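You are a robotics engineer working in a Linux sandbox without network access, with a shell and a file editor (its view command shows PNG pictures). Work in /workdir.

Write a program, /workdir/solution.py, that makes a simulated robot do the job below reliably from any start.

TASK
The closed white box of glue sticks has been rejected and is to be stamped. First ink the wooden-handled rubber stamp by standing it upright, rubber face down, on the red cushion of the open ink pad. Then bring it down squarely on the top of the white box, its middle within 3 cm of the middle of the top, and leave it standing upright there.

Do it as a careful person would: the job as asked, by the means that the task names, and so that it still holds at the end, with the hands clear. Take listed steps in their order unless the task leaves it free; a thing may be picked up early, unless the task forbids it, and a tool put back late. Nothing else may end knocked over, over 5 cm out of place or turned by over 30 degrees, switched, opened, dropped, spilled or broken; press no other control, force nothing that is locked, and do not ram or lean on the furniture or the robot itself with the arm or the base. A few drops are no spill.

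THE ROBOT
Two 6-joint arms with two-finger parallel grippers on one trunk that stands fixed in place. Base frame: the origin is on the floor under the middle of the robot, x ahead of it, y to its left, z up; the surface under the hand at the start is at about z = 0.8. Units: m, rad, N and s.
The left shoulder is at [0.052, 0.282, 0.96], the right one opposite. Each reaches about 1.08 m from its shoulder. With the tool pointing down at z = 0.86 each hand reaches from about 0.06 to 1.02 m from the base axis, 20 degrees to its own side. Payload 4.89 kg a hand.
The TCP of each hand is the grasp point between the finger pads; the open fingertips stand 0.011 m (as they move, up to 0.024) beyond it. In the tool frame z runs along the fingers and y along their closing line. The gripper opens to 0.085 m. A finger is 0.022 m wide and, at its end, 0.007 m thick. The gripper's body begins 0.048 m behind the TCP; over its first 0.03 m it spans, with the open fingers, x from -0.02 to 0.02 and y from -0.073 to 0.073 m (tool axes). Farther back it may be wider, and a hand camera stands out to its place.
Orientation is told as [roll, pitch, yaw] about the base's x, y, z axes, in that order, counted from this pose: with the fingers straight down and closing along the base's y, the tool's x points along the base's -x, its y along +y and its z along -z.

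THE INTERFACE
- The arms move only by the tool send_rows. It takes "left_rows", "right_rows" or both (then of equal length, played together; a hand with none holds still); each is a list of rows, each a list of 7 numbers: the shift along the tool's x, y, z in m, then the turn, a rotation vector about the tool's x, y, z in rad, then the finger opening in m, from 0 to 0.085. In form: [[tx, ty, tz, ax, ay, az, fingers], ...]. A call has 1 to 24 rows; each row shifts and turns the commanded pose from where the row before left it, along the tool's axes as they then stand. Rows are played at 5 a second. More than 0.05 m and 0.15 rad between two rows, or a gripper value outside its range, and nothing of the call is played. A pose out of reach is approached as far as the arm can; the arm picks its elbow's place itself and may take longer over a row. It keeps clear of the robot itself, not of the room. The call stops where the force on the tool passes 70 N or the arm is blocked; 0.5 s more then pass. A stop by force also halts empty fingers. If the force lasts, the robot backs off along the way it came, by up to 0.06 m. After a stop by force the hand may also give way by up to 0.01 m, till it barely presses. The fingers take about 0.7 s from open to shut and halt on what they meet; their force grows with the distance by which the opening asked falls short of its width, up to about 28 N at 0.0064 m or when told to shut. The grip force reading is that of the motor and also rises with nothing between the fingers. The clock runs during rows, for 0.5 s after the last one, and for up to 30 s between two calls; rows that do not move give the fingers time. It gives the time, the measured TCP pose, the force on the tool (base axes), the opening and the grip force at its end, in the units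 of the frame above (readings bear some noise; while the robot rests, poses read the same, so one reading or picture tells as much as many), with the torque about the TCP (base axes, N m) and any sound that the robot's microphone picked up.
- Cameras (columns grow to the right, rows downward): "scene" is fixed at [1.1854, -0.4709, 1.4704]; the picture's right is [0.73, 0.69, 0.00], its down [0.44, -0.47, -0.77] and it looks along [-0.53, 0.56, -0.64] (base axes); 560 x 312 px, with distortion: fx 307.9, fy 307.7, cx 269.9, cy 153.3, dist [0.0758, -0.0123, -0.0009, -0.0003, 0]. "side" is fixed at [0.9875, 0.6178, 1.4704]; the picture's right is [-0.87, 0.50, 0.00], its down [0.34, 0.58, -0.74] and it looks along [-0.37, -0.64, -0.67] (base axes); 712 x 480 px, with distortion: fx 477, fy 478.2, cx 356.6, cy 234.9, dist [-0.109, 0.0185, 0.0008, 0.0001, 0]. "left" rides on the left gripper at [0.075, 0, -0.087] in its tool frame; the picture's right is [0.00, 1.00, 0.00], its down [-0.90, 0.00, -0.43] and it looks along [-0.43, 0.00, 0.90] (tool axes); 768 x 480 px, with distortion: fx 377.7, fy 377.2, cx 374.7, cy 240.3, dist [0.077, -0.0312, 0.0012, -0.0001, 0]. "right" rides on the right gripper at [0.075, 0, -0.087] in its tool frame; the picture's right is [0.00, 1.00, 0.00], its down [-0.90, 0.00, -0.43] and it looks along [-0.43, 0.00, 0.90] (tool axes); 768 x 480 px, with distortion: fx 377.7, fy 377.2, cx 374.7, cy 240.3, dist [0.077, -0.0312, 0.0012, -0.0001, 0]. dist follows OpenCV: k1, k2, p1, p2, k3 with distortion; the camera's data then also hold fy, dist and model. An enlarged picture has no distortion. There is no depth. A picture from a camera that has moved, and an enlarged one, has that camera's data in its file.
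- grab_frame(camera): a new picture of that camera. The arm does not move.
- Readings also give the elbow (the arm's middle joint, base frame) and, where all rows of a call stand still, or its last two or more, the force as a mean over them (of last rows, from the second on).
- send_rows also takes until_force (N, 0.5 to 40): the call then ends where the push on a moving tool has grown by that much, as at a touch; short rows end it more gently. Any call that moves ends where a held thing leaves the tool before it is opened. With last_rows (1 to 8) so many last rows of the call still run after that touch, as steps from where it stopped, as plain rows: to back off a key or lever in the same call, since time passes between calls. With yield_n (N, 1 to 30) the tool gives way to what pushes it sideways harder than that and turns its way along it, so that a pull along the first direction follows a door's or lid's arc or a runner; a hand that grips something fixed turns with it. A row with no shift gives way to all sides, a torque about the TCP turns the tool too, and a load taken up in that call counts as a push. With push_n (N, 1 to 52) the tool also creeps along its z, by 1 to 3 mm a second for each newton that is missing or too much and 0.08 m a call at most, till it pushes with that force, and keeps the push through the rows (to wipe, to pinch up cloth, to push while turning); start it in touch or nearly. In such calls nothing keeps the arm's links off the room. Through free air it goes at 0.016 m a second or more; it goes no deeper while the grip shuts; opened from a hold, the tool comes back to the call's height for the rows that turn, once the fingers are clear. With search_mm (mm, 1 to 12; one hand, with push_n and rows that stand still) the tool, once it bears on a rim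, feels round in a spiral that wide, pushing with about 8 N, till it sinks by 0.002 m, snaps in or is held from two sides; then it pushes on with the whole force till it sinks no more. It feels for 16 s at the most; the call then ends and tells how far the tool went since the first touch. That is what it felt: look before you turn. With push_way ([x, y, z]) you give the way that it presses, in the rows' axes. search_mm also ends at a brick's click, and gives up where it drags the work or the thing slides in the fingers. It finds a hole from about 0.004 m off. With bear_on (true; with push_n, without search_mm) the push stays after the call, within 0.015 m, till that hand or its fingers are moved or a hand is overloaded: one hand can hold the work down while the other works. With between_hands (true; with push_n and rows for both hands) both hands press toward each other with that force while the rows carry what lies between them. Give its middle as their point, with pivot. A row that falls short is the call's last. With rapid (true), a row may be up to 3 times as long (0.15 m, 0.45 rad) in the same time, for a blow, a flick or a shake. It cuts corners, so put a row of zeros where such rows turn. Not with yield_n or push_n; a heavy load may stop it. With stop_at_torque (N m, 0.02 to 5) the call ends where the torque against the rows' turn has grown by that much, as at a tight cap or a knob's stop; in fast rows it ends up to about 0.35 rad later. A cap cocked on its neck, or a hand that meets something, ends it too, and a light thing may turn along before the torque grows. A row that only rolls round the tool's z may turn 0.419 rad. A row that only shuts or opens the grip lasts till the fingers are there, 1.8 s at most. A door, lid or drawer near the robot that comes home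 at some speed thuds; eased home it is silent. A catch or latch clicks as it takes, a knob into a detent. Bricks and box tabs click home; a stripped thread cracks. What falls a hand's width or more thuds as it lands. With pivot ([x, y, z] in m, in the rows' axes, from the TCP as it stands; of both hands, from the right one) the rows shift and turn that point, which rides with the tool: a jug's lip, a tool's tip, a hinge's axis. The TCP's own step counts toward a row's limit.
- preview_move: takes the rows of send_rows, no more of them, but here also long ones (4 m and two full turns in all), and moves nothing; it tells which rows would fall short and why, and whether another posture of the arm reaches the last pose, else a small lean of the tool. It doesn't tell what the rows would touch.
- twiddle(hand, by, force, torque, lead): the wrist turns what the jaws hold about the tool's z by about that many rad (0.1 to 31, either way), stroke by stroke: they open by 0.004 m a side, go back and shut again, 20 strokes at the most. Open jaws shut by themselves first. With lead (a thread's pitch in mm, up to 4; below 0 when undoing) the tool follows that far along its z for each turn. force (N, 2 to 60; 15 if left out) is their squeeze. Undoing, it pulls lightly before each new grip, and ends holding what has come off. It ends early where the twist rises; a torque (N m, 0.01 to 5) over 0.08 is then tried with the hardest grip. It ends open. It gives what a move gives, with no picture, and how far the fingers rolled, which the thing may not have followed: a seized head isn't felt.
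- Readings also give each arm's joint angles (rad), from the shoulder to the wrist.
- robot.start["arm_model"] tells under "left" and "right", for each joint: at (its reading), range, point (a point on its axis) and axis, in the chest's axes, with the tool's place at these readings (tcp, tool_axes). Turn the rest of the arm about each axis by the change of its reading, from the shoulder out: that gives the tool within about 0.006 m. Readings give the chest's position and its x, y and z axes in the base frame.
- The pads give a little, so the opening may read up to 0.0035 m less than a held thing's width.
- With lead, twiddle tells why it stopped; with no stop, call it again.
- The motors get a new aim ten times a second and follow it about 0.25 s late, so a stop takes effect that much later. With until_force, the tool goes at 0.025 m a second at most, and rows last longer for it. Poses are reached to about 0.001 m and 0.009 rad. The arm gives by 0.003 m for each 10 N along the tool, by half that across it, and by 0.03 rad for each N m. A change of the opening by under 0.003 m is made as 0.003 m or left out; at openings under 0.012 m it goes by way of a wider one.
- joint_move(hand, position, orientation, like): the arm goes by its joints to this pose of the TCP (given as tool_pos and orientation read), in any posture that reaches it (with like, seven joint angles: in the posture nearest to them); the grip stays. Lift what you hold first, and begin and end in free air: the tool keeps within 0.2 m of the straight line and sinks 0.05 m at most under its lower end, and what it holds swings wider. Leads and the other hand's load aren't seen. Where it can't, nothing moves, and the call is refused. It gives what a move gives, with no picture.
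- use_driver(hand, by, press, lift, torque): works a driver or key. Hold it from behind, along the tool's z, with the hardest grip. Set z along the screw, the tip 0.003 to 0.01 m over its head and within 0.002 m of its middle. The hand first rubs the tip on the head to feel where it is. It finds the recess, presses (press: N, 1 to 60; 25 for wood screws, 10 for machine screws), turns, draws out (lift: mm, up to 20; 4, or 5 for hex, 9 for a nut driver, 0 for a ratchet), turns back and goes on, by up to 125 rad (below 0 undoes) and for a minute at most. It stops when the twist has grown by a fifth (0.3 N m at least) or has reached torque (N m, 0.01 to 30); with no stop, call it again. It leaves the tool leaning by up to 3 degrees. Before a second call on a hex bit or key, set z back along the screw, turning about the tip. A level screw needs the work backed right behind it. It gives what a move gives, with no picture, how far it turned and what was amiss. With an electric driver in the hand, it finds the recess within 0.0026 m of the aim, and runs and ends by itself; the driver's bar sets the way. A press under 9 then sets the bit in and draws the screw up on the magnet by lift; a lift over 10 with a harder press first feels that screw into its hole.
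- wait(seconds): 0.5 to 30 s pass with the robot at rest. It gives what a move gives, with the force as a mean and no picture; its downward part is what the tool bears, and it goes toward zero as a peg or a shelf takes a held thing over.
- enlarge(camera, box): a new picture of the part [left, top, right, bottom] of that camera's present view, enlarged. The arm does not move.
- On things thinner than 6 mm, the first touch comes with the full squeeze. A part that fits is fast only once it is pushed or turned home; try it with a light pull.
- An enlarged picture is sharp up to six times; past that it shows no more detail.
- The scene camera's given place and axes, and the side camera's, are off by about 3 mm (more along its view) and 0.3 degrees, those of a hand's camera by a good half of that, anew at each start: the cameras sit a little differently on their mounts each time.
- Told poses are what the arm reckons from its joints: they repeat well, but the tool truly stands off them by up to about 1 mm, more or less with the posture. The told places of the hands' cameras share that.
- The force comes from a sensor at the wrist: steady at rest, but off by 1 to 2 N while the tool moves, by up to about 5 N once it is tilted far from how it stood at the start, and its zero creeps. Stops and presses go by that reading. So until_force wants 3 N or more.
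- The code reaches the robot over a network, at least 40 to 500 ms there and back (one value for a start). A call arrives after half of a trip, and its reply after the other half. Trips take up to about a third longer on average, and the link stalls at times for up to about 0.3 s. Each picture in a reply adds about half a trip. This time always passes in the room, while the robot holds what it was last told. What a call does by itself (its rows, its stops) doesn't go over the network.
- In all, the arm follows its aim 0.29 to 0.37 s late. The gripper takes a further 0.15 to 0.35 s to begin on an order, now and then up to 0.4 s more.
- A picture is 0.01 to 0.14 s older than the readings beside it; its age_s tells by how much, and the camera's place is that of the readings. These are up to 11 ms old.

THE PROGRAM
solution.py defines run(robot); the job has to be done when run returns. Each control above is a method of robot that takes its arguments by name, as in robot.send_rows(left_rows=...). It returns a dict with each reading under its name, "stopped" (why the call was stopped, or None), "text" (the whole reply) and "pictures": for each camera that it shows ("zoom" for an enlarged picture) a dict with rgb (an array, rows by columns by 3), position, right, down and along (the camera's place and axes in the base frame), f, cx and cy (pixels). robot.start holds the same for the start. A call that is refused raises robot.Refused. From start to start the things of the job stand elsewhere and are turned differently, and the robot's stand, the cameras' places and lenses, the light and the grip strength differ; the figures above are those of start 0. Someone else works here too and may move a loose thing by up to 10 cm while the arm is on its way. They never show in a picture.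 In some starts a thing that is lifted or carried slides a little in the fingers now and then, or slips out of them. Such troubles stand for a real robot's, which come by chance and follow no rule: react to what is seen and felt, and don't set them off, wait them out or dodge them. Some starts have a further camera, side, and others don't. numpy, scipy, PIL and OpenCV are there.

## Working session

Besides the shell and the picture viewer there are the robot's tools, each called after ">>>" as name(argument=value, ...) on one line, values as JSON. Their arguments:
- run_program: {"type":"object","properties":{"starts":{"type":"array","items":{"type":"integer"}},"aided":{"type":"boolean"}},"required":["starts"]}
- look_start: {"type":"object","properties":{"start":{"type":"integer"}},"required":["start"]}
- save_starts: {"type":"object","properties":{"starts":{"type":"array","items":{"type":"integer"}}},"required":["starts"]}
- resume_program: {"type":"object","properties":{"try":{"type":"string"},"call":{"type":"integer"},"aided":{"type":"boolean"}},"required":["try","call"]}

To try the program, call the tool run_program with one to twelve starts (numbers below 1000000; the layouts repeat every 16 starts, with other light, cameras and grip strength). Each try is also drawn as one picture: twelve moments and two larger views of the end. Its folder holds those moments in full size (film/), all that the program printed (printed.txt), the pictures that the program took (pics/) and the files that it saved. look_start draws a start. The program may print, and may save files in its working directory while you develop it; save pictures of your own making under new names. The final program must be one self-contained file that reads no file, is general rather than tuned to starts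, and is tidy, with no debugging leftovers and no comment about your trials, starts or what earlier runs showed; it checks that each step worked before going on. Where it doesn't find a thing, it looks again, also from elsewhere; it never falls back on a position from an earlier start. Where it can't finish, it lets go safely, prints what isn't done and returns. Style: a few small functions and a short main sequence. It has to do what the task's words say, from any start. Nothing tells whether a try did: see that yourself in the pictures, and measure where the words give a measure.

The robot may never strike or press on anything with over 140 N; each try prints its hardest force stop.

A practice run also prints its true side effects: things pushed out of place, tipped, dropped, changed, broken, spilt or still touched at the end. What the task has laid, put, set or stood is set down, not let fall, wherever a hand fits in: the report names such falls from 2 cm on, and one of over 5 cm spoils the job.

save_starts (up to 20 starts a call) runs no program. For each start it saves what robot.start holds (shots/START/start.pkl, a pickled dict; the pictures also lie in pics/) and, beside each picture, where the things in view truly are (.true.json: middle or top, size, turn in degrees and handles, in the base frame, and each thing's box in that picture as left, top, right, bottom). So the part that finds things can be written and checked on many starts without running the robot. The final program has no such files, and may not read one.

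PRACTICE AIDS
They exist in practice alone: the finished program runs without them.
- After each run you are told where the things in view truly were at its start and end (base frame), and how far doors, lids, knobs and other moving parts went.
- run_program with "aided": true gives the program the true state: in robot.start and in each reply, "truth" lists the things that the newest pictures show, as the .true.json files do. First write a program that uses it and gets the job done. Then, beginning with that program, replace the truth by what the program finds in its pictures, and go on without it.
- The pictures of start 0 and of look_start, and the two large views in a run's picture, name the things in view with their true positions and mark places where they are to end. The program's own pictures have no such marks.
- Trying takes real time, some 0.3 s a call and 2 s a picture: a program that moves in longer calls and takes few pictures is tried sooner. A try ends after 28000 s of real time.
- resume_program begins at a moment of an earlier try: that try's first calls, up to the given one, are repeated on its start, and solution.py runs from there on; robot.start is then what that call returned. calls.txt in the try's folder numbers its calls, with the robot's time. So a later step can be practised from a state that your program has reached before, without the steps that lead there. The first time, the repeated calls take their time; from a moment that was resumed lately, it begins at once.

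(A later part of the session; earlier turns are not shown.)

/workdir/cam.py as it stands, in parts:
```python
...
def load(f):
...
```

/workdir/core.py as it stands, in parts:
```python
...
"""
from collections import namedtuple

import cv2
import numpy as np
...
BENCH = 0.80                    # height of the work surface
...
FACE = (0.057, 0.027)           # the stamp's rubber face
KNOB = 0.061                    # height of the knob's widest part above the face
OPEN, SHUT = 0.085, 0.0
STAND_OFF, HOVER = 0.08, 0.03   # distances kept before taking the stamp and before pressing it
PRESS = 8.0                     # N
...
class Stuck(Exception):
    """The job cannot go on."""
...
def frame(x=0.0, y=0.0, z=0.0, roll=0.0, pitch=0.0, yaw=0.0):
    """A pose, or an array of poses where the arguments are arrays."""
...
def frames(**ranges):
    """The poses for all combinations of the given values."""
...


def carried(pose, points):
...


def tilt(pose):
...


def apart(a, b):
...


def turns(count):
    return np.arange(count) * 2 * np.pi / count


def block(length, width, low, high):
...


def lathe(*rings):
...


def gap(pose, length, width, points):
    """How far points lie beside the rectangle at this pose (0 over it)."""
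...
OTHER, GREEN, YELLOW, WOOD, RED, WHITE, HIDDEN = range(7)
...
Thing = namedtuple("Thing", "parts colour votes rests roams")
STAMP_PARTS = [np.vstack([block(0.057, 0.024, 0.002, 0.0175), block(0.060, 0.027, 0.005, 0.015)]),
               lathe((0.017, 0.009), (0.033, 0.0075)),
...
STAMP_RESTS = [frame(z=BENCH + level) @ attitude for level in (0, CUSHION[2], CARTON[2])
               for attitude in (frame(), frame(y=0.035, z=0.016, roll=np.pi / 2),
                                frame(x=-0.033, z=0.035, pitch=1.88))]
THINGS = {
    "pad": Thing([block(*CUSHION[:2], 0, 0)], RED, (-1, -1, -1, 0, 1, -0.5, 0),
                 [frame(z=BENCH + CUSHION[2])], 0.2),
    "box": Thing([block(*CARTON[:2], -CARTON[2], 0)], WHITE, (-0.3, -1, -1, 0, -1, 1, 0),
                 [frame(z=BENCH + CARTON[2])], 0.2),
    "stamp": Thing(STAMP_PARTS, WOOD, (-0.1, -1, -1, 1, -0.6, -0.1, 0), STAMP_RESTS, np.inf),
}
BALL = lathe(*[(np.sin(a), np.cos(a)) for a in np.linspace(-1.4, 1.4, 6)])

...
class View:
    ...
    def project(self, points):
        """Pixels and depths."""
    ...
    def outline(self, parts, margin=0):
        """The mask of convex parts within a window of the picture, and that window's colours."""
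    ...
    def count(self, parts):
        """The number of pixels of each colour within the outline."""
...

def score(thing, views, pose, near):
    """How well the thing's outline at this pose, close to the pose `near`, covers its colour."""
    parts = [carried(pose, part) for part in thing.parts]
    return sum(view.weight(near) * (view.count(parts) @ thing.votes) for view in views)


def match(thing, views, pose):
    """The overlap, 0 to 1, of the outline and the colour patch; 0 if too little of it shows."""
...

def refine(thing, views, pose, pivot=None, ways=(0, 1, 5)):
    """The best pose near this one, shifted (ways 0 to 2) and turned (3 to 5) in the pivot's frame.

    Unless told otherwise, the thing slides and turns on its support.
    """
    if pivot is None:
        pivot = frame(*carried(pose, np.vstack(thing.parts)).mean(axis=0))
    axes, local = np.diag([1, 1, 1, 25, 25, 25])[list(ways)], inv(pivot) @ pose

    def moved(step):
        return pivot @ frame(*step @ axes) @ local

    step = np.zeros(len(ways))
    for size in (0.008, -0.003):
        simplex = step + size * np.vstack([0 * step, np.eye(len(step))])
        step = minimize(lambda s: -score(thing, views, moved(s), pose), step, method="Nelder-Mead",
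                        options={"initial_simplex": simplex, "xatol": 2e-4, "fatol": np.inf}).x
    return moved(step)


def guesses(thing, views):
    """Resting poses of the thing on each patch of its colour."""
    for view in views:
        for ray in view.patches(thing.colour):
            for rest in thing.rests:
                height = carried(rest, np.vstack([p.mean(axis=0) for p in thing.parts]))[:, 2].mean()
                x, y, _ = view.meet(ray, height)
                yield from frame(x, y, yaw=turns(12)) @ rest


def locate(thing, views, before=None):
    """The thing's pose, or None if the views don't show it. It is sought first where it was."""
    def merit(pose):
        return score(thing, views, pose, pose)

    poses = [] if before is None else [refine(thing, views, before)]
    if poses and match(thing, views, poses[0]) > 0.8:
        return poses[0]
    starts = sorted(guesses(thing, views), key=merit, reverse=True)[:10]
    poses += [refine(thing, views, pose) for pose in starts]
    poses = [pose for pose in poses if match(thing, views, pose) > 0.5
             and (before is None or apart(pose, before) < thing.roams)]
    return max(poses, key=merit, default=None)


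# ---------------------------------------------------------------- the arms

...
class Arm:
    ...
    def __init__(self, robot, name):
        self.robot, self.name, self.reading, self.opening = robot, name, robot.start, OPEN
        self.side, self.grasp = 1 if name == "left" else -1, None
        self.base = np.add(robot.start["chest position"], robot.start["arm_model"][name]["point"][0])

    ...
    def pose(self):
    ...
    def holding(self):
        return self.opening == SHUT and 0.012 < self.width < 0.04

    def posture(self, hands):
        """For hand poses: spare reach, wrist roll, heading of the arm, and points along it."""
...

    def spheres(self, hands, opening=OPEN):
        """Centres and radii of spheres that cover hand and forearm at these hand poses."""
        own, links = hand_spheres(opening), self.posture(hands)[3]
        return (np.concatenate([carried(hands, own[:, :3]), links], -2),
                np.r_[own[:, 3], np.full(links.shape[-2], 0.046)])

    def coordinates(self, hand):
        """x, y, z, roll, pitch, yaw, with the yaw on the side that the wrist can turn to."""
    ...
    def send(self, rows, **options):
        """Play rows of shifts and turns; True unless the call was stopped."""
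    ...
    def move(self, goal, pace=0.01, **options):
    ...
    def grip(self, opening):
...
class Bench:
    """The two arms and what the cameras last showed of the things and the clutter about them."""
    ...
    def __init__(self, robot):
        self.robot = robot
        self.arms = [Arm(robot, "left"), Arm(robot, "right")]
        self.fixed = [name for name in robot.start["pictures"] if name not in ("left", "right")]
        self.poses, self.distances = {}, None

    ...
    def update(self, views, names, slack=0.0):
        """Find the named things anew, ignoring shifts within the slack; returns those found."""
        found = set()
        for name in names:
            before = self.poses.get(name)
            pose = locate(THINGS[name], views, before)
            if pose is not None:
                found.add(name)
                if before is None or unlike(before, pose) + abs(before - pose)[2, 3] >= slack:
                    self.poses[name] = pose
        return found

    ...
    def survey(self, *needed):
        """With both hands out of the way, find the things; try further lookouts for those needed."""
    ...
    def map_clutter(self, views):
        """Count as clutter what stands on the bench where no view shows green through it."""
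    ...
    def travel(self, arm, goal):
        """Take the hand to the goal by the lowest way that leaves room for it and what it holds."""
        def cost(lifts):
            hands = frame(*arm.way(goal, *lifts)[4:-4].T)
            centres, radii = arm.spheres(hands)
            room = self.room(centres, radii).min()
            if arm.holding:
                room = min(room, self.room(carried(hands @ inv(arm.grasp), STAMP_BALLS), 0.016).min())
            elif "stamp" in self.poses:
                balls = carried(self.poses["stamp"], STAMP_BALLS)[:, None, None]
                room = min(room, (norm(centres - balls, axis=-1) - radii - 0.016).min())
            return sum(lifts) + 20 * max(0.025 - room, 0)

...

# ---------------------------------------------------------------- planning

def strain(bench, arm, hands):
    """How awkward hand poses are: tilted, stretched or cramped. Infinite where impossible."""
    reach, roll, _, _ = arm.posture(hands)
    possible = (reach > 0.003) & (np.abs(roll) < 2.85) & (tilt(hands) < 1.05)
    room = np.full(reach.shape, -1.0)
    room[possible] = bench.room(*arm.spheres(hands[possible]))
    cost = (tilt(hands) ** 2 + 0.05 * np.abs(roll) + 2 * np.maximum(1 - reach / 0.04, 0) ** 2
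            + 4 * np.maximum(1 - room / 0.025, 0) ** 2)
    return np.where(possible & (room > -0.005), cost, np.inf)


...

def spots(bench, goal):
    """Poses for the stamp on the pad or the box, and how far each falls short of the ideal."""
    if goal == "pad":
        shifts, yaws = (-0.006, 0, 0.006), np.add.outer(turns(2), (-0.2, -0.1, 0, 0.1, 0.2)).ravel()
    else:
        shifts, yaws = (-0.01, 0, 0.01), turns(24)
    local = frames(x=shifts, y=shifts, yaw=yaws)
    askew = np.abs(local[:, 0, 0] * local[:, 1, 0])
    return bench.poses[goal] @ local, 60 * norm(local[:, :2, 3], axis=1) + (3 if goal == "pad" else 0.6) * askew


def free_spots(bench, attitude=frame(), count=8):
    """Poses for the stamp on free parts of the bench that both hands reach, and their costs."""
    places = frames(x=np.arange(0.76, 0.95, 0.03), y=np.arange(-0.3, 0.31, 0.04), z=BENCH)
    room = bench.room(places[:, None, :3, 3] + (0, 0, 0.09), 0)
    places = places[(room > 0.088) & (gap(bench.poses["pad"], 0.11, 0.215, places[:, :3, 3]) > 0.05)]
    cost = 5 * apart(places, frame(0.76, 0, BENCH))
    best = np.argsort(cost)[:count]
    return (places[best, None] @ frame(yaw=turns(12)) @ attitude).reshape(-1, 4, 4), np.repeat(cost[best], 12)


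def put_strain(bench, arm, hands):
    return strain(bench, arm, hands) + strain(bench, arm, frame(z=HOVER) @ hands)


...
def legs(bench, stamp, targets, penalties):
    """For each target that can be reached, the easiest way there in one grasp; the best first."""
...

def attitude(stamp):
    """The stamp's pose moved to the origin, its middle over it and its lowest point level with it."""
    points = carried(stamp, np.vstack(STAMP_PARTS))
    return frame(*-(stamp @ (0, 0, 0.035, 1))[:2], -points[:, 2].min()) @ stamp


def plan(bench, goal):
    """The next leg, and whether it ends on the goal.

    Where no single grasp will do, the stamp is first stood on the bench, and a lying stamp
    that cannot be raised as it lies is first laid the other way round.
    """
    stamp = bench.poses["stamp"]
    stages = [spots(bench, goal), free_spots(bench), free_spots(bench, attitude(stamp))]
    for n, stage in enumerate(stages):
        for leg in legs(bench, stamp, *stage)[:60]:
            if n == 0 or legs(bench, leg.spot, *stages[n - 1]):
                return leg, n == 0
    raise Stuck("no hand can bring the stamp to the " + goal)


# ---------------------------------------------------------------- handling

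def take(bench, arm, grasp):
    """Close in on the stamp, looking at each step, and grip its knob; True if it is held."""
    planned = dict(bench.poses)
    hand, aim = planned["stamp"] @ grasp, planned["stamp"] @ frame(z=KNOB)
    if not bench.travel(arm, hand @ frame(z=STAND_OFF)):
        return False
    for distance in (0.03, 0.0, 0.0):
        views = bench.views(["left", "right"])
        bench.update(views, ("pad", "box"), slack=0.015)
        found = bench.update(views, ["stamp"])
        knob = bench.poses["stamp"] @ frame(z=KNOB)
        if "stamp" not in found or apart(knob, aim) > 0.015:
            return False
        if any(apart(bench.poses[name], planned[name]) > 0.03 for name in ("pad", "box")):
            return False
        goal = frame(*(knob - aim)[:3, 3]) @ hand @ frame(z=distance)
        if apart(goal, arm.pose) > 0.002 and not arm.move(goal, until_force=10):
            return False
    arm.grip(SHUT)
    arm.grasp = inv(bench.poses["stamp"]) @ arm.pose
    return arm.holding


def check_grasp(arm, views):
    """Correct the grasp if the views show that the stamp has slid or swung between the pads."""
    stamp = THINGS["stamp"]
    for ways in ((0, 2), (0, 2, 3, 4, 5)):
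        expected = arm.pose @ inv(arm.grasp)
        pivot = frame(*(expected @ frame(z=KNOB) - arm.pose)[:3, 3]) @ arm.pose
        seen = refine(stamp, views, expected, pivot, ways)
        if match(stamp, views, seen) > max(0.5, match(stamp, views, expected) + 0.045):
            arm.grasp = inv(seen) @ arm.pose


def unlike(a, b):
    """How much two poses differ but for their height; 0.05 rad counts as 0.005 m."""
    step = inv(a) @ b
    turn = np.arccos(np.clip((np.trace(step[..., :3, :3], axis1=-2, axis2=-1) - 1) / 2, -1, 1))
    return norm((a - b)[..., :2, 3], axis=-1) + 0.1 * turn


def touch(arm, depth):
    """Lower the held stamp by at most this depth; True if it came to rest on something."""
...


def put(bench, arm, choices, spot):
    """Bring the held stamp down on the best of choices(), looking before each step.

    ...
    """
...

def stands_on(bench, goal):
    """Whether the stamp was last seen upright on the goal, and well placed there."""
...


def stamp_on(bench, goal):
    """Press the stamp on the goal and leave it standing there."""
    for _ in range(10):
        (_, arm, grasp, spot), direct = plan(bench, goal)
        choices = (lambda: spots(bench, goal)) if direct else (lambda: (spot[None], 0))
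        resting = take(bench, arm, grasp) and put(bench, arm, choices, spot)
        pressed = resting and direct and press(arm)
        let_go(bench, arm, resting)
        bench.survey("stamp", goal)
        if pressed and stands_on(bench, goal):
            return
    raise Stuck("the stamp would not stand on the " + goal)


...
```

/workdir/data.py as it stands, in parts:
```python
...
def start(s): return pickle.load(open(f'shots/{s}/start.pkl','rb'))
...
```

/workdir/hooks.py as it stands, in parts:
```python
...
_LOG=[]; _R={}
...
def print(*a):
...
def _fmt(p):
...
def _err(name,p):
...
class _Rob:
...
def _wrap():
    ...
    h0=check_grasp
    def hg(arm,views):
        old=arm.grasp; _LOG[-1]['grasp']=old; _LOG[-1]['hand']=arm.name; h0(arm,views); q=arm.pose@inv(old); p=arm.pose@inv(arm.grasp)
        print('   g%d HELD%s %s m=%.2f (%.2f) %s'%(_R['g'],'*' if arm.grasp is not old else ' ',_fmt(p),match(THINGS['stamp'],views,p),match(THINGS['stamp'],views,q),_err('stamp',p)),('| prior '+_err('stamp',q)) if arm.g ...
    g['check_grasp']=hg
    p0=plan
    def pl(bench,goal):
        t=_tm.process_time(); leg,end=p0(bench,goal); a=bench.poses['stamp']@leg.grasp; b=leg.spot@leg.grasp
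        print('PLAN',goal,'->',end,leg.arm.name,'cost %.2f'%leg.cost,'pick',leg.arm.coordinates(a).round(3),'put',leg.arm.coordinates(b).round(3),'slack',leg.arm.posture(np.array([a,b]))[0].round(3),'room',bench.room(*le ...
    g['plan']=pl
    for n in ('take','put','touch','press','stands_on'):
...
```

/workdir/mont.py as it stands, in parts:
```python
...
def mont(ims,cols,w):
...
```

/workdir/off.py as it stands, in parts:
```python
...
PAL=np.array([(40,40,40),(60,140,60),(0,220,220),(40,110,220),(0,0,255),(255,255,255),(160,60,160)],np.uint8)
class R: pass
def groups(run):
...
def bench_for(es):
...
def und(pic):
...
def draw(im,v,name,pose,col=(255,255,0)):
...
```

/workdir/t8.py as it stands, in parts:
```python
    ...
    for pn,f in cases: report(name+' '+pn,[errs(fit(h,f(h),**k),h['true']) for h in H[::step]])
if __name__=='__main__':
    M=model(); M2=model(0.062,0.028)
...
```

```bash
cd /workdir && cp core.py core_v7.py && python3 - <<'E'
s=open('core.py').read()
def rep(a,b,cnt=1):
    global s
    assert s.count(a)>=1,a
    s=s.replace(a,b)
def cut(a,b,new):
    global s
    i=s.index(a); j=s.index(b,i); s=s[:i]+new+s[j:]
rep("block(0.057, 0.024, 0.002, 0.0175), block(0.060, 0.027, 0.005, 0.015)","block(0.059, 0.025, 0.002, 0.0175), block(0.062, 0.028, 0.005, 0.015)")
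rep("(-0.1, -1, -1, 1, -0.6, -0.1, 0)","(-0.2, -1, -1, 1, -0.5, -0.2, 0)")
cut("def refine(","def guesses(",'''def refine(thing, views, pose, pivot=None, stiffness=RESTING):
    """The best pose near this one, shifted along and turned about the pivot's axes.

    stiffness tells for each of these six ways how firmly the given pose is believed.
    """
    if pivot is None:
        pivot = frame(*carried(pose, np.vstack(thing.parts)).mean(axis=0))
    free, local = np.isfinite(stiffness), inv(pivot) @ pose
    axes = np.diag([1, 1, 1, 25, 25, 25])[free]
    springs = abs(score(thing, views, pose, pose)) * np.array(stiffness)[free]

    def moved(step):
        return pivot @ frame(*step @ axes) @ local

    def loss(step):
        return norm(springs * step) - score(thing, views, moved(step), pose)

    step = np.zeros(len(axes))
    for size in (0.008, -0.003):
        simplex = step + size * np.vstack([0 * step, np.eye(len(step))])
        step = minimize(loss, step, method="Nelder-Mead",
                        options={"initial_simplex": simplex, "xatol": 2e-4, "fatol": np.inf}).x
    return moved(step)


''')
rep("BALL = lathe(","RESTING = (0, 0, np.inf, np.inf, np.inf, 0)\nPINCHED = (5, np.inf, 1, 5, 5, 5)\nBALL = lathe(")
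cut("def check_grasp(","def unlike(",'''def check_grasp(arm, views):
    """Correct the grasp for what the stamp has slid or swung between the pads."""
    pivot = frame(*arm.pose[:3, 3], yaw=np.arctan2(-arm.pose[0, 1], arm.pose[1, 1]))
    seen = refine(THINGS["stamp"], views, arm.pose @ inv(arm.grasp), pivot, PINCHED)
    if match(THINGS["stamp"], views, seen) > 0.5:
        arm.grasp = inv(seen) @ arm.pose


''')
# ---- planner with several holds
rep("def spheres(self, hands, opening=OPEN):","def spheres(self, hands, opening):")
rep("        self.side, self.grasp = 1 if name == \"left\" else -1, None\n","        self.side, self.grasp = 1 if name == \"left\" else -1, None\n")
rep("0.012 < self.width < 0.04","self.width > 0.008")
rep("centres, radii = arm.spheres(hands)\n","centres, radii = arm.spheres(hands, max(arm.opening, arm.width))\n")
cut("def strain(","def spots(",'''def strain(bench, arm, hands, opening):
    """How awkward hand poses are: tilted, stretched or cramped. Infinite where impossible."""
    reach, roll, _, _ = arm.posture(hands)
    possible = (reach > 0.003) & (np.abs(roll) < 2.85) & (tilt(hands) < 1.05)
    room = np.full(reach.shape, -1.0)
    room[possible] = bench.room(*arm.spheres(hands[possible], opening))
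    cost = (tilt(hands) ** 2 + 0.05 * np.abs(roll) + 2 * np.maximum(1 - reach / 0.04, 0) ** 2
            + 4 * np.maximum(1 - room / 0.025, 0) ** 2)
    return np.where(possible & (room > -0.005), cost, np.inf)


def put_strain(bench, arm, hands, opening):
    return strain(bench, arm, hands, opening) + strain(bench, arm, frame(z=HOVER) @ hands, opening)


def grips(stamp, hold):
    """Hand poses with a level closing line for a hold; clear of the bench if the stamp lies."""
    x, y, z = carried(stamp, np.array(hold.point))[0]
    pitches = np.radians(np.arange(-55, 56, 5))
    if tilt(stamp) < 0.8:
        return frames(x=x, y=y, z=z - 0.005, pitch=pitches, yaw=turns(24))
    yaws = np.arctan2(stamp[1, 2], stamp[0, 2]) + np.add.outer(turns(2), hold.turns).ravel()
    return frames(x=x, y=y, z=z + 0.006, pitch=pitches, yaw=yaws) @ frame(z=0.008)


''')
cut("def put_strain(bench, arm, hands):","def attitude(",'''def legs(bench, stamp, targets, penalties, holds):
    """For each target that can be reached, the easiest ways there in one grasp; the best first."""
    found = []
    for arm, hold in product(bench.arms, holds):
        hands = grips(stamp, hold)
        taking = sum(strain(bench, arm, hands @ frame(z=back), hold.opening) for back in (0, STAND_OFF))
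        grasps, taking = inv(stamp) @ hands[taking < np.inf], taking[taking < np.inf]
        if len(grasps):
            putting = put_strain(bench, arm, targets[:, None] @ grasps, hold.opening)
            found += [Leg(costs.min(), arm, hold, grasps[costs.argmin()], target)
                      for costs, target in zip(taking + putting + penalties[:, None], targets)]
    return sorted((leg for leg in found if leg.cost < np.inf), key=lambda leg: leg.cost)


''')
rep('''# ---------------------------------------------------------------- planning
''','''# ---------------------------------------------------------------- planning

# point: where the stamp is gripped. turns: of the hand against the axis of a lying stamp.
Hold = namedtuple("Hold", "point turns opening")
BY_KNOB = [Hold((0, 0, KNOB), [0], 0.065)]
BY_BLOCK = [Hold((0, 0, 0.01), [0], OPEN)] + [Hold((x, 0, 0.01), [np.pi / 2], 0.04) for x in (-0.023, 0.023)]
Leg = namedtuple("Leg", "cost arm hold grasp spot")

''')
rep("from collections import namedtuple\n","from collections import namedtuple\nfrom itertools import product\n")
rep('''    stages = [spots(bench, goal), free_spots(bench), free_spots(bench, attitude(stamp))]
''','''    stages = [(*spots(bench, goal), BY_KNOB), (*free_spots(bench), BY_KNOB)]
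    if tilt(stamp) > 0.8:
        stages.append((*free_spots(bench, attitude(stamp)), BY_KNOB + BY_BLOCK))
''')
open('core.py','w').write(s)
E
cat > mc.py <<'E'
from hb import *
import sys,time,pickle
def benches():
    B={}
    for r in sorted(glob.glob('runs/00[67]*')):
        s=int(r.split('start')[1])
        es=groups(r)[1]; b,vs=bench_for(es); b.update(vs,S.THINGS); b.map_clutter(vs); B[s]=dict(poses=dict(b.poses),dist=b.distances,truth=es[-1]['truth'])
    return B
if not os.path.exists('benches.pkl'): pickle.dump(benches(),open('benches.pkl','wb'))
B=pickle.load(open('benches.pkl','rb'))
def mk(s):
    r=R(); r.start=data.start(0); b=S.Bench(r); b.poses=dict(B[s]['poses']); b.distances=B[s]['dist']; return b
def samples(n,seed=0):
    rng=np.random.default_rng(seed)
    out=[]
    while len(out)<n:
        s=rng.choice(list(B)); P=B[s]['poses']; goal=rng.choice(['pad','box'])
        a,c=(P['stamp'],P['pad']) if goal=='pad' else (P['pad'],P['box'])
        xy=a[:2,3]+rng.random()*(c-a)[:2,3]+rng.normal(0,0.035,2)
        p=S.frame(*xy,yaw=rng.random()*6.283)@S.STAMP_RESTS[1]
        pts=S.carried(p,np.vstack(S.STAMP_PARTS))
        gb=S.gap(P['box'],0.14,0.115,pts); gp=S.gap(P['pad'],0.11,0.072,pts)
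        if gb.max()<0.005: p=S.frame(z=0.06)@p
        elif gb.min()==0: continue
        elif S.gap(P['pad'],0.11,0.072,p[None,:3,3]).max()==0: p=S.frame(z=0.016)@p
        elif gp.min()==0: continue
        out.append((s,goal,p))
    return out
def run(sm):
    res=[]
    for s,goal,p in sm:
        b=mk(s); b.poses['stamp']=p; t=time.time()
        try:
            leg,d=S.plan(b,goal); k='direct' if d is True else 'upright' if S.tilt(leg.spot)<0.3 else 'lying'+str((S.BY_KNOB+S.BY_BLOCK).index(leg.hold))
        except S.Stuck: k='FAIL'
        res.append((k,time.time()-t))
    return res
if __name__=='__main__':
    from collections import Counter
    sm=samples(150); res=run(sm)
    print(Counter(k for k,_ in res),'max t',max(t for _,t in res))
    for (s,goal,p),(k,t) in zip(sm,res):
        if k=='FAIL':
            P=B[s]['poses']; pts=S.carried(p,np.vstack(S.STAMP_PARTS))
            print(s,goal,(p@[0,0,0.035,1])[:3].round(3),'knobdir %.0f'%np.degrees(np.arctan2(p[1,2],p[0,2])),'gap box %.3f pad %.3f'%(S.gap(P['box'],.14,.115,pts).min(),S.gap(P['pad'],.11,.215,pts).min()))
E
time python3 mc.py
```

```text
Counter({'direct': 84, 'lying3': 19, 'lying2': 18, 'lying0': 16, 'lying1': 12, 'FAIL': 1}) max t 0.2694892883300781
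10 box [ 1.018 -0.045  0.816] knobdir -157 gap box 0.004 pad 0.006
real	0m41.891s
user	0m39.588s
sys	0m1.598s
```

```bash
cd /workdir && python3 - <<'E'
s=open('core.py').read()
def rep(a,b,cnt=1):
    global s
    assert s.count(a)>=1,a
    s=s.replace(a,b)
def cut(a,b,new):
    global s
    i=s.index(a); j=s.index(b,i) if b else len(s); s=s[:i]+new+s[j:]
rep('''def turns(count):''','''def turned(a, b):
    return np.arccos(np.clip((np.sum(a[..., :3, :3] * b[..., :3, :3], axis=(-2, -1)) - 1) / 2, -1, 1))


def unlike(a, b):
    """How much two poses differ; 0.05 rad counts as 0.005 m."""
    return apart(a, b) + 0.1 * turned(a, b)


def turns(count):''')
cut('''    poses = [pose for pose in poses if match(thing, views, pose) > 0.5''','''# ---------------------------------------------------------------- the arms''','''    poses = [pose for pose in poses if match(thing, views, pose) > 0.5]
    if before is not None:
        poses = [min(pose @ frame(yaw=turns(2)), key=partial(turned, before))
                 for pose in poses if apart(pose, before) < thing.roams]
    return max(poses, key=merit, default=None)


''')
rep("from itertools import product\n","from functools import partial\nfrom itertools import product\n")
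rep("unlike(before, pose) + abs(before - pose)[2, 3] >= slack","unlike(before, pose) >= slack")
cut("# point: where the stamp is gripped.","Leg = namedtuple",'''# The point at which the stamp is gripped, its width there, the hand's turn against the axis of a
# lying stamp, and a cost for the risk.
Hold = namedtuple("Hold", "point width turn risk")
BY_KNOB = [Hold((0, 0, KNOB), 0.031, 0, 0)]
BY_BLOCK = [Hold((0, 0, 0.01), 0.061, 0, 1), Hold((0.023, 0, 0.01), 0.016, np.pi / 2, 3),
            Hold((-0.023, 0, 0.01), 0.016, np.pi / 2, 3)]
''')
rep('Leg = namedtuple("Leg", "cost arm hold grasp spot")','Stage = namedtuple("Stage", "choices holds")\nLeg = namedtuple("Leg", "cost arm hold opening grasp spot")')
rep("np.add.outer(turns(2), hold.turns).ravel()","hold.turn + turns(2)")
cut("def legs(","def attitude(",'''def stands(bench):
    """Poses in which the stamp may stand meanwhile: on the pad for choice, else on the bench."""
    (on_pad, pad_costs), (on_bench, bench_costs) = spots(bench, "pad"), free_spots(bench, frame())
    return np.vstack([on_pad, on_bench]), np.r_[pad_costs, bench_costs + 3]


def legs(bench, stamp, stage):
    """For each of a stage's targets in reach, the easiest ways there in one grasp; the best first."""
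    found, (targets, penalties) = [], stage.choices()
    for arm, hold in product(bench.arms, stage.holds):
        hands, opening = grips(stamp, hold), min(hold.width + 0.028, OPEN)
        taking = sum(strain(bench, arm, hands @ frame(z=back), opening) for back in (0, STAND_OFF))
        grasps, taking = inv(stamp) @ hands[taking < np.inf], taking[taking < np.inf] + hold.risk
        if len(grasps):
            putting = put_strain(bench, arm, targets[:, None] @ grasps, opening)
            found += [Leg(costs.min(), arm, hold, opening, grasps[costs.argmin()], target)
                      for costs, target in zip(taking + putting + penalties[:, None], targets)]
    return sorted((leg for leg in found if leg.cost < np.inf), key=lambda leg: leg.cost)


''')
rep("def free_spots(bench, attitude=frame(), count=8):","def free_spots(bench, attitude):")
rep("best = np.argsort(cost)[:count]","best = np.argsort(cost)[:16]")
cut("def plan(","def check_grasp(",'''def plan(bench, goal):
    """The next leg, and the stages at which it may end: the planned one, then the makeshifts.

    Where no single grasp will do, the stamp is first stood elsewhere, and a lying stamp that
    cannot be raised as it lies is first laid the other way round.
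    """
    stamp = bench.poses["stamp"]
    stages = [Stage(partial(spots, bench, goal), BY_KNOB), Stage(partial(stands, bench), BY_KNOB),
              Stage(partial(free_spots, bench, attitude(stamp)), BY_KNOB + BY_BLOCK)]
    for n, stage in enumerate(stages):
        for leg in legs(bench, stamp, stage)[:100]:
            if n == 0 or legs(bench, leg.spot, stages[n - 1]):
                return leg, stages[n:], n == 0
    raise Stuck("no hand can bring the stamp to the " + goal)


# ---------------------------------------------------------------- handling

def take(bench, leg):
    """Close in on the stamp, looking at each step, and grip it; True if it is held as planned."""
    arm, planned, point = leg.arm, dict(bench.poses), frame(*leg.hold.point)
    hand = planned["stamp"] @ leg.grasp
    arm.opening = leg.opening
    if not bench.travel(arm, hand @ frame(z=STAND_OFF)):
        return False
    for distance in (0.03, 0.0, 0.0):
        views = bench.views(["left", "right"])
        bench.update(views, ("pad", "box"), slack=0.015)
        if not bench.update(views, ["stamp"]):
            return False
        shift = ((bench.poses["stamp"] - planned["stamp"]) @ point)[:3, 3]
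        if norm(shift) > 0.015 or any(unlike(bench.poses[name], planned[name]) > 0.04 for name in THINGS):
            return False
        goal = frame(*shift) @ hand @ frame(z=distance)
        if apart(goal, arm.pose) > 0.002 and not arm.move(goal, until_force=10):
            return False
    arm.grip(SHUT)
    arm.grasp = inv(bench.poses["stamp"]) @ arm.pose
    return abs(arm.width - leg.hold.width) < 0.006


''')
cut("def unlike(a, b):\n    \"\"\"How much two poses differ but","def touch(","")
cut("def put(","def stands_on(",'''def put(bench, leg, choices):
    """Bring the held stamp down on the best of choices(), looking before each step.

    True once it rests there, still in the hand.
    """
    arm, spot, touching = leg.arm, leg.spot, False
    for _ in range(12):
        targets, penalties = choices()
        costs = (put_strain(bench, arm, targets @ arm.grasp, leg.opening) + penalties
                 + 30 * apart(targets, spot) + 10 * turned(targets, spot))
        if not arm.holding or not np.isfinite(costs).any():
            return False
        spot = targets[costs.argmin()]
        hand = spot @ arm.grasp
        height = arm.pose[2, 3] - hand[2, 3]
        off = unlike(arm.pose, frame(z=height) @ hand)
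        if touching and off < 0.022 and abs(height) < 0.009:
            bench.poses["stamp"] = spot
            return True
        if touching or off > 0.025 or height < 0:
            touching = False
            bench.travel(arm, frame(z=HOVER) @ hand)
        elif off > 0.008 or height > 0.022:
            arm.move(frame(z=0.015) @ hand)
        else:
            touching = touch(arm, height + 0.009)
        if arm.holding:
            views = bench.views(["left", "right"])
            check_grasp(arm, views)
            bench.update(views, ("pad", "box"), slack=0.015)
    return False


def press(arm):
    """Press the resting stamp straight down; True if the hand felt the push."""
    before = arm.reading[arm.name + "_force"][2]
    for _ in range(3):
        arm.send(np.zeros((6, 6)), push_n=PRESS, push_way=(arm.pose[2, :3] * (1, -1, 1)).tolist())
        if not arm.holding or arm.reading[arm.name + "_force"][2] - before > PRESS / 4:
            return arm.holding
    return False


def carry(bench, goal):
    """Take the stamp one leg further and let it go; True if it was pressed on the goal."""
    (leg, stages, direct), pressed = plan(bench, goal), False
    arm = leg.arm
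    if take(bench, leg):
        if put(bench, leg, stages[0].choices):
            pressed = direct and press(arm)
        elif not any(put(bench, leg, stage.choices) for stage in stages[1:]) and arm.holding:
            touch(arm, arm.pose[2, 3] - BENCH)
    arm.grip(leg.opening)
    arm.move(arm.pose @ frame(z=STAND_OFF), pace=0.015)
    return pressed


''')
cut("def stamp_on(","def run(",'''def stamp_on(bench, goal):
    """Press the stamp on the goal and leave it standing there."""
    for _ in range(10):
        pressed = carry(bench, goal)
        bench.survey("stamp", goal)
        if pressed and stands_on(bench, goal):
            return
    raise Stuck("the stamp would not stand on the " + goal)


''')
open('core.py','w').write(s)

h=open('hooks.py').read()
a=h.index("    def pl(bench,goal):"); b=h.index("    g['plan']=pl")
h=h[:a]+'''    def pl(bench,goal):
        t=_tm.process_time(); leg,st,end=p0(bench,goal); a=bench.poses['stamp']@leg.grasp; b=leg.spot@leg.grasp; _R['goal']=goal
        print('PLAN',goal,'stage',3-len(st),leg.arm.name,'hold',leg.hold.width,'cost %.2f'%leg.cost,'pick',leg.arm.coordinates(a).round(3),'put',leg.arm.coordinates(b).round(3),'slack',leg.arm.posture(np.array([a,b]))[0].round(3),'room',bench.room(*leg.arm.spheres(np.array([a,b]),leg.opening)).round(3),'%.1fs'%(_tm.process_time()-t)); return leg,st,end
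'''+h[b:]
a=h.index("    def hg(arm,views):"); b=h.index("    g['check_grasp']=hg")
h=h[:a]+'''    def hg(arm,views):
        old=arm.grasp; _LOG[-1]['grasp']=old; _LOG[-1]['hand']=arm.name; h0(arm,views); q=arm.pose@inv(old); p=arm.pose@inv(arm.grasp); big=unlike(p,q)>0.006
        print('   g%d HELD%s %s m=%.2f (%.2f) %s'%(_R['g'],'*' if big else ' ',_fmt(p),match(THINGS['stamp'],views,p),match(THINGS['stamp'],views,q),_err('stamp',p)),('| prior '+_err('stamp',q)) if big else '')
'''+h[b:]
open('hooks.py','w').write(h)
open('drop.py','w').write('''
# ================= practice only: let the stamp fall once on the way, to exercise the recovery
_t0=Bench.travel
def _travel(self,arm,goal):
    if 'rng' not in _R:
        _R['rng']=np.random.default_rng(int(self.robot.start['pictures']['scene']['rgb'].sum())); _R['when']=_R['rng'].choice(['pad','box'],p=[.35,.65])
    if arm.holding and _R.get('goal')==_R['when'] and not _R.get('dropped'):
        _R['dropped']=True; rng=_R['rng']; f=rng.uniform(0.1,1.0)
        a,b=arm.coordinates(arm.pose),arm.coordinates(goal); c=a+f*(b-a); c[2]=max(a[2]+0.04,b[2])+0.01; c[3]+=rng.uniform(-.45,.45); c[4]+=rng.uniform(-.3,.1)
        _t0(self,arm,frame(*c)); arm.grip(0.05); arm.grip(SHUT); print('DROPPED at',c.round(3)); return False
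    return _t0(self,arm,goal)
Bench.travel=_travel
''')
E
sed -i 's/leg,d=S.plan(b,goal)/leg,_,d=S.plan(b,goal)/' mc.py; time python3 mc.py; cat core.py hooks.py > solution.py; python3 -c "import solution"; cat runs/006_start12/calls.txt | sed -n 40,50p | cut -c1-150
```

```text
Counter({'direct': 84, 'lying0': 41, 'lying1': 10, 'lying3': 8, 'lying2': 6, 'FAIL': 1}) max t 0.5646626949310303
10 box [ 1.018 -0.045  0.816] knobdir -157 gap box 0.004 pad 0.006
40 63.5 s grab_frame
41 66.2 s send_rows
42 70.0 s send_rows
43 72.2 s send_rows
44 74.4 s send_rows
45 76.8 s send_rows
46 82.3 s send_rows
47 82.5 s grab_frame
48 82.7 s grab_frame
49 83.0 s grab_frame
50 83.2 s grab_frame
real	0m23.470s
user	0m20.522s
sys	0m2.482s
```

>>> resume_program(try="006_start12", call=46, aided=true)

```text
start 12: the program ran to its end; ended at 250 s after 82 calls; force stops 0; side effects: despatch stamp tipped; picture: runs/008_start12/film.png
truly, at the start (base frame, m): rubber stamp middle [0.897, 0.213, 0.839], turned -90.0 degrees; despatch pad top [1.091, 0.181, 0.814], turned 107.0 degrees; inner box middle [0.958, -0.147, 0.83], turned -86.0 degrees; glue stick middle [0.89, 0.375, 0.852], turned 66.0 degrees; glue stick middle [0.882, 0.43, 0.852], turned 66.0 degrees; glue stick middle [0.844, 0.54, 0.852], turned 75.0 degrees; glue stick middle [0.899, 0.485, 0.852], turned 27.0 degrees
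truly, at the end (base frame, m): rubber stamp middle [1.041, -0.023, 0.816], turned -133.0 degrees; despatch pad top [1.091, 0.181, 0.814], turned 107.0 degrees; inner box middle [0.958, -0.147, 0.83], turned -87.0 degrees; glue stick middle [0.882, 0.43, 0.852], turned 66.0 degrees; glue stick middle [0.89, 0.375, 0.852], turned 66.0 degrees; glue stick middle [0.844, 0.54, 0.852], turned 75.0 degrees; inner box middle [0.87, -0.45, 0.83], turned -91.0 degrees; glue stick middle [0.899, 0.485, 0.852], turned 27.0 degrees
truly, parts that move: boxing table second drawer slides from 0 (shut) to 330 (open) mm: -0 at the start, -0 to -0 on the way, -0 at the end
Not done: the stamp would not stand on the pad
```

```bash
cd /workdir && head -22 runs/008_start12/dev.txt | cut -c1-330
```

```text
   g1 pad   (1.0891 0.1818 0.8140 yaw 107.5 tilt 0.0) m=0.85 0.2s ERR [-1.9  0.8  0. ] mm yaw 0.5 truetilt None
   g1 box   (0.9610 -0.1461 0.8600 yaw 93.7 tilt 0.0) m=0.93 0.2s ERR [3.  0.9 0. ] mm yaw 0.7 truetilt 0
   g1 stamp (1.0102 0.0052 0.8160 yaw 47.2 tilt 90.0) m=0.65 0.4s ERR [-2.2  1.7  0. ] mm yaw 0.2 truetilt 89
PLAN pad stage 2 left hold 0.061 cost 7.98 pick [ 1.013  0.002  0.828  0.    -0.785 -0.747] put [ 0.797  0.01   0.828  0.    -0.785 -1.794] slack [0.022 0.114] room [0.004 0.013] 0.1s
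  #3 t=89.5 l n=23  pos [0.971, 0.0392, 0.8846] ori [0.002, -0.785, -0.754] F [-0.3, -0.4, 0.9] w 0.0853 el 0.86 j6 -0.45 
   g2 pad   (1.0935 0.1775 0.8140 yaw 106.9 tilt 0.0) m=0.88 0.0s ERR [ 2.5 -3.5  0. ] mm yaw -0.1 truetilt None
   g2 box   (0.9599 -0.1510 0.8600 yaw 92.9 tilt 0.0) m=0.95 0.0s ERR [ 1.9 -4.   0. ] mm yaw -0.1 truetilt 0
   g2 stamp (0.9471 -0.0620 0.8760 yaw 51.3 tilt 90.0) m=0.64 0.4s ERR [-63.5 -63.4  60. ] mm yaw 4.3 truetilt 89
STEP take False
  #6 t=92.0 l n=2  pos [0.971, 0.0393, 0.8846] ori [0.002, -0.785, -0.754] F [-0.1, -0.1, 0.9] w 0.0853 el 0.87 j6 -0.45 
  #7 t=94.4 l n=8  pos [0.9292, 0.0775, 0.9406] ori [0.002, -0.785, -0.754] F [0.6, -0.2, 0.3] w 0.0853 el 1.11 j6 -0.48 
  #8 t=99.5 l n=20  pos [0.6596, 0.3806, 1.22] ori [-0.003, -0.522, -0.746] F [0.1, -0.2, 0.2] w 0.0853 el 1.50 j6 -1.03 
   g3 pad   (1.0895 0.1830 0.8140 yaw 109.9 tilt 0.0) m=0.84 0.0s ERR [-1.5  2.   0. ] mm yaw 2.9 truetilt None
   g3 box   (0.9609 -0.1458 0.8600 yaw 93.8 tilt 0.0) m=0.94 0.0s ERR [2.9 1.2 0. ] mm yaw 0.8 truetilt 0
   g3 stamp (1.0106 0.0056 0.8160 yaw 47.3 tilt 90.0) m=0.65 0.4s ERR [-1.7  2.1  0. ] mm yaw 0.3 truetilt 89
PLAN pad stage 2 left hold 0.061 cost 7.85 pick [ 1.014  0.003  0.828 -0.    -0.785 -0.745] put [ 0.797  0.01   0.828  0.    -0.785 -1.792] slack [0.022 0.115] room [0.004 0.013] 0.1s
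  #11 t=106.4 l n=23  pos [0.9722, 0.0405, 0.8836] ori [0.004, -0.78, -0.752] F [-0.3, 0.0, 0.5] w 0.0853 el 0.86 j6 -0.45 
   g4 pad   (1.0934 0.1776 0.8140 yaw 107.1 tilt 0.0) m=0.90 0.0s ERR [ 2.4 -3.4  0. ] mm yaw 0.1 truetilt None
   g4 box   (0.9604 -0.1507 0.8600 yaw 93.9 tilt 0.0) m=0.95 0.0s ERR [ 2.4 -3.7  0. ] mm yaw 0.9 truetilt 0
   g4 stamp (0.9470 -0.0620 0.8760 yaw 51.2 tilt 90.0) m=0.64 0.4s ERR [-63.6 -63.4  60. ] mm yaw 4.2 truetilt 89
STEP take False
  #14 t=108.6 l n=2  pos [0.9722, 0.0406, 0.8837] ori [0.004, -0.78, -0.752] F [-0.3, 0.1, 0.5] w 0.0853 el 0.86 j6 -0.45 
```

```bash
cd /workdir && cat > t1.py <<'E'
from hb import *
import sys
ims=[]
run=sys.argv[1]
G=groups(run)
for g in map(int,sys.argv[2:]):
    es=G[g]; b,vs=bench_for(es)
    p=b.poses.get('stamp'); q=S.locate(S.THINGS['stamp'],vs,p)
    hand=[e for e in es if 'hand' in e]
    if hand:
        arm=b.arms[['left','right'].index(hand[0]['hand'])]; arm.grasp=hand[0]['grasp']; p=arm.pose@inv(arm.grasp); S.check_grasp(arm,vs); q=arm.pose@inv(arm.grasp)
    c=np.array(es[-1]['truth']['stamp']['centre'])
    for e,v in zip(es,vs):
        im=und(e['pic']); lab=PAL[v.colours]
        draw(lab,v,'stamp',p); draw(lab,v,'stamp',q,(255,0,0))
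        (x,y),d=v.project(c); r=int(max(0.075*v.focal/max(d,0.05),30))
        M=np.array([[190/r,0,190-x*190/r],[0,190/r,190-y*190/r]])
        ims+=[cv2.warpAffine(im,M,(380,380),flags=cv2.INTER_CUBIC),cv2.warpAffine(lab,M,(380,380),flags=cv2.INTER_NEAREST if r<190 else cv2.INTER_LINEAR)]
cv2.imwrite('v/a.png',mont(ims,4,380))
E
python3 t1.py runs/008_start12 1 2
```

```text
(no output)
```

View /workdir/v/a.png

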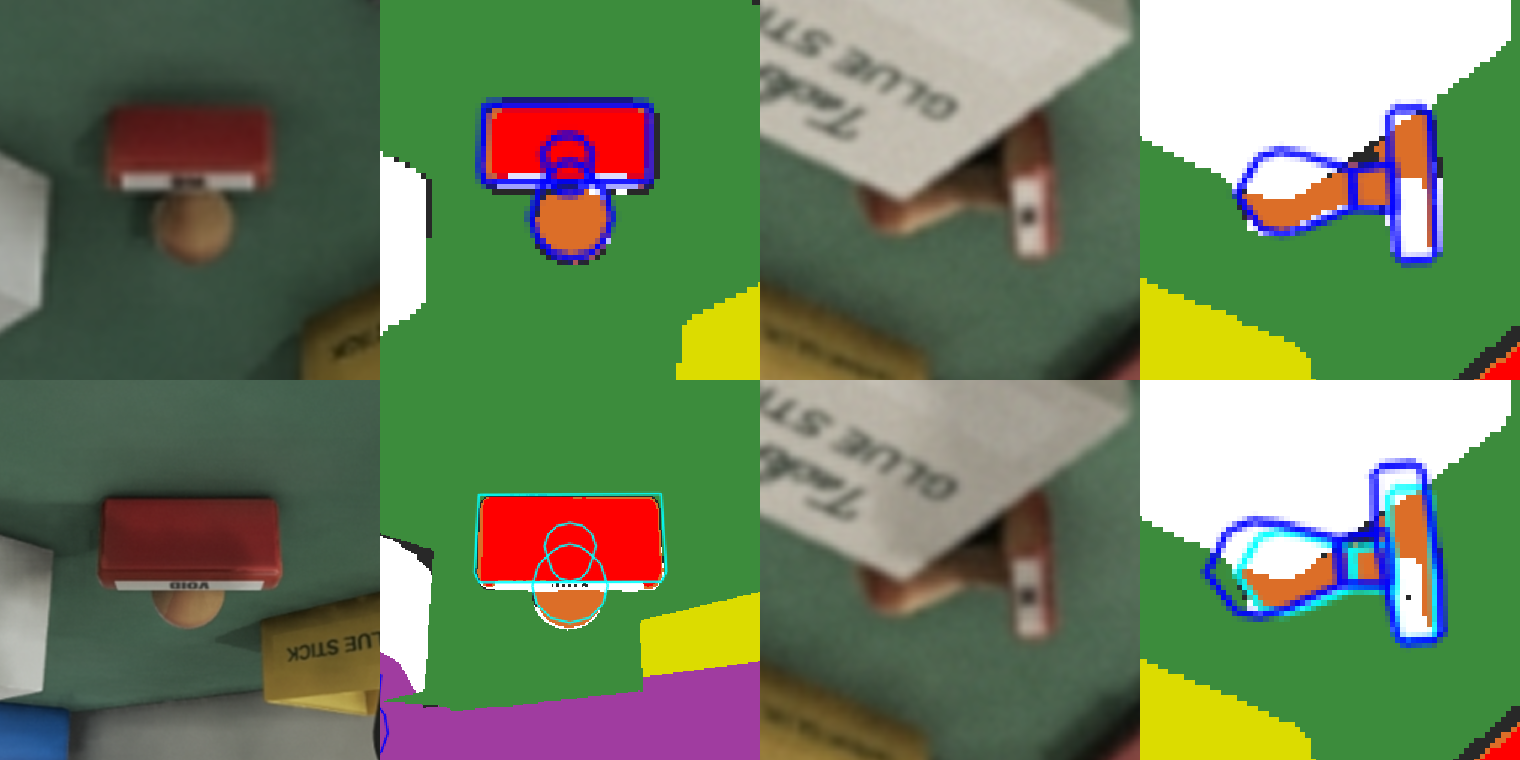

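```bash
cd /workdir && python3 - <<'E'
s=open('core.py').read()
def rep(a,b,cnt=1):
    global s
    assert s.count(a)>=1,a
    s=s.replace(a,b)
def cut(a,b,new):
    global s
    i=s.index(a); j=s.index(b,i) if b else len(s); s=s[:i]+new+s[j:]
cut("def score(","def refine(",'''def covered(thing, view, pose):
    """The pixels of each colour within the thing's outline; the stamp's red face counts as wood."""
    counts = view.count([carried(pose, part) for part in thing.parts])
    if thing.colour == WOOD and (view.eye - pose[:3, 3]) @ pose[:3, 2] < 0:
        rubber = min(counts[RED], view.count([carried(pose, block(*FACE, 0, 0.003))])[RED])
        counts[[WOOD, RED]] += rubber, -rubber
    return counts


def score(thing, views, pose, near):
    """How well the thing's outline at this pose, close to the pose `near`, covers its colour."""
    return sum(view.weight(near) * (covered(thing, view, pose) @ thing.votes) for view in views)


def match(thing, views, pose):
    """The overlap, 0 to 1, of the outline and the colour patch; 0 if too little of it shows."""
    parts = [carried(pose, part) for part in thing.parts]
    against = np.maximum(-np.array(thing.votes), 0)
    hit = miss = shown = 0.0
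    for view in views:
        counts, weight = covered(thing, view, pose), view.weight(pose)
        reach = 0.012 * view.focal / norm(pose[:3, 3] - view.eye)
        mask, colours = view.outline(parts, reach)
        hit += weight * counts[thing.colour]
        miss += weight * (counts @ against + np.sum(colours[mask == 0] == thing.colour))
        shown = max(shown, counts[thing.colour] * (0.012 / reach) ** 2)
    return hit / (hit + miss) if shown > 0.1 * np.ptp(np.vstack(thing.parts)[:, 0]) ** 2 else 0.0


''')
rep("self.poses, self.distances = {}, None","self.poses, self.distances, self.missed = {}, None, []")
rep('''        grasps, taking = inv(stamp) @ hands[taking < np.inf], taking[taking < np.inf] + hold.risk
''','''        taking += hold.risk + sum(3 * (unlike(hands, hand) < 0.04) for hand in bench.missed)
        grasps, taking = inv(stamp) @ hands[taking < np.inf], taking[taking < np.inf]
''')
rep('''    arm = leg.arm
    if take(bench, leg):
        if put(bench, leg, stages[0].choices):
            pressed = direct and press(arm)
        elif not any(put(bench, leg, stage.choices) for stage in stages[1:]) and arm.holding:
            touch(arm, arm.pose[2, 3] - BENCH)
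''','''    arm, hand = leg.arm, bench.poses["stamp"] @ leg.grasp
    if not take(bench, leg):
        bench.missed.append(hand)
    elif put(bench, leg, stages[0].choices):
        pressed = direct and press(arm)
    elif not any(put(bench, leg, stage.choices) for stage in stages[1:]) and arm.holding:
        touch(arm, arm.pose[2, 3] - BENCH)
''')
open('core.py','w').write(s)
E
cat core.py hooks.py > solution.py; python3 -c "import solution"
```

```text
(no output)
```

>>> resume_program(try="006_start12", call=46, aided=true)

```text
start 12: the program ran to its end; ended at 268 s after 96 calls; force stops 0; side effects: none; picture: runs/009_start12/film.png
truly, at the start (base frame, m): rubber stamp middle [0.897, 0.213, 0.839], turned -90.0 degrees; despatch pad top [1.091, 0.181, 0.814], turned 107.0 degrees; inner box middle [0.958, -0.147, 0.83], turned -86.0 degrees; glue stick middle [0.89, 0.375, 0.852], turned 66.0 degrees; glue stick middle [0.882, 0.43, 0.852], turned 66.0 degrees; glue stick middle [0.844, 0.54, 0.852], turned 75.0 degrees; glue stick middle [0.899, 0.485, 0.852], turned 27.0 degrees
truly, at the end (base frame, m): rubber stamp middle [0.945, -0.134, 0.899], turned 94.0 degrees; despatch pad top [1.091, 0.181, 0.814], turned 107.0 degrees; inner box middle [0.958, -0.147, 0.83], turned -87.0 degrees; glue stick middle [0.882, 0.43, 0.852], turned 66.0 degrees; glue stick middle [0.89, 0.375, 0.852], turned 66.0 degrees; glue stick middle [0.844, 0.54, 0.852], turned 75.0 degrees; inner box middle [0.87, -0.45, 0.83], turned -91.0 degrees
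truly, parts that move: boxing table second drawer slides from 0 (shut) to 330 (open) mm: -0 at the start, -0 to -0 on the way, -0 at the end
Done: the stamp is inked and stands on the white box.
```

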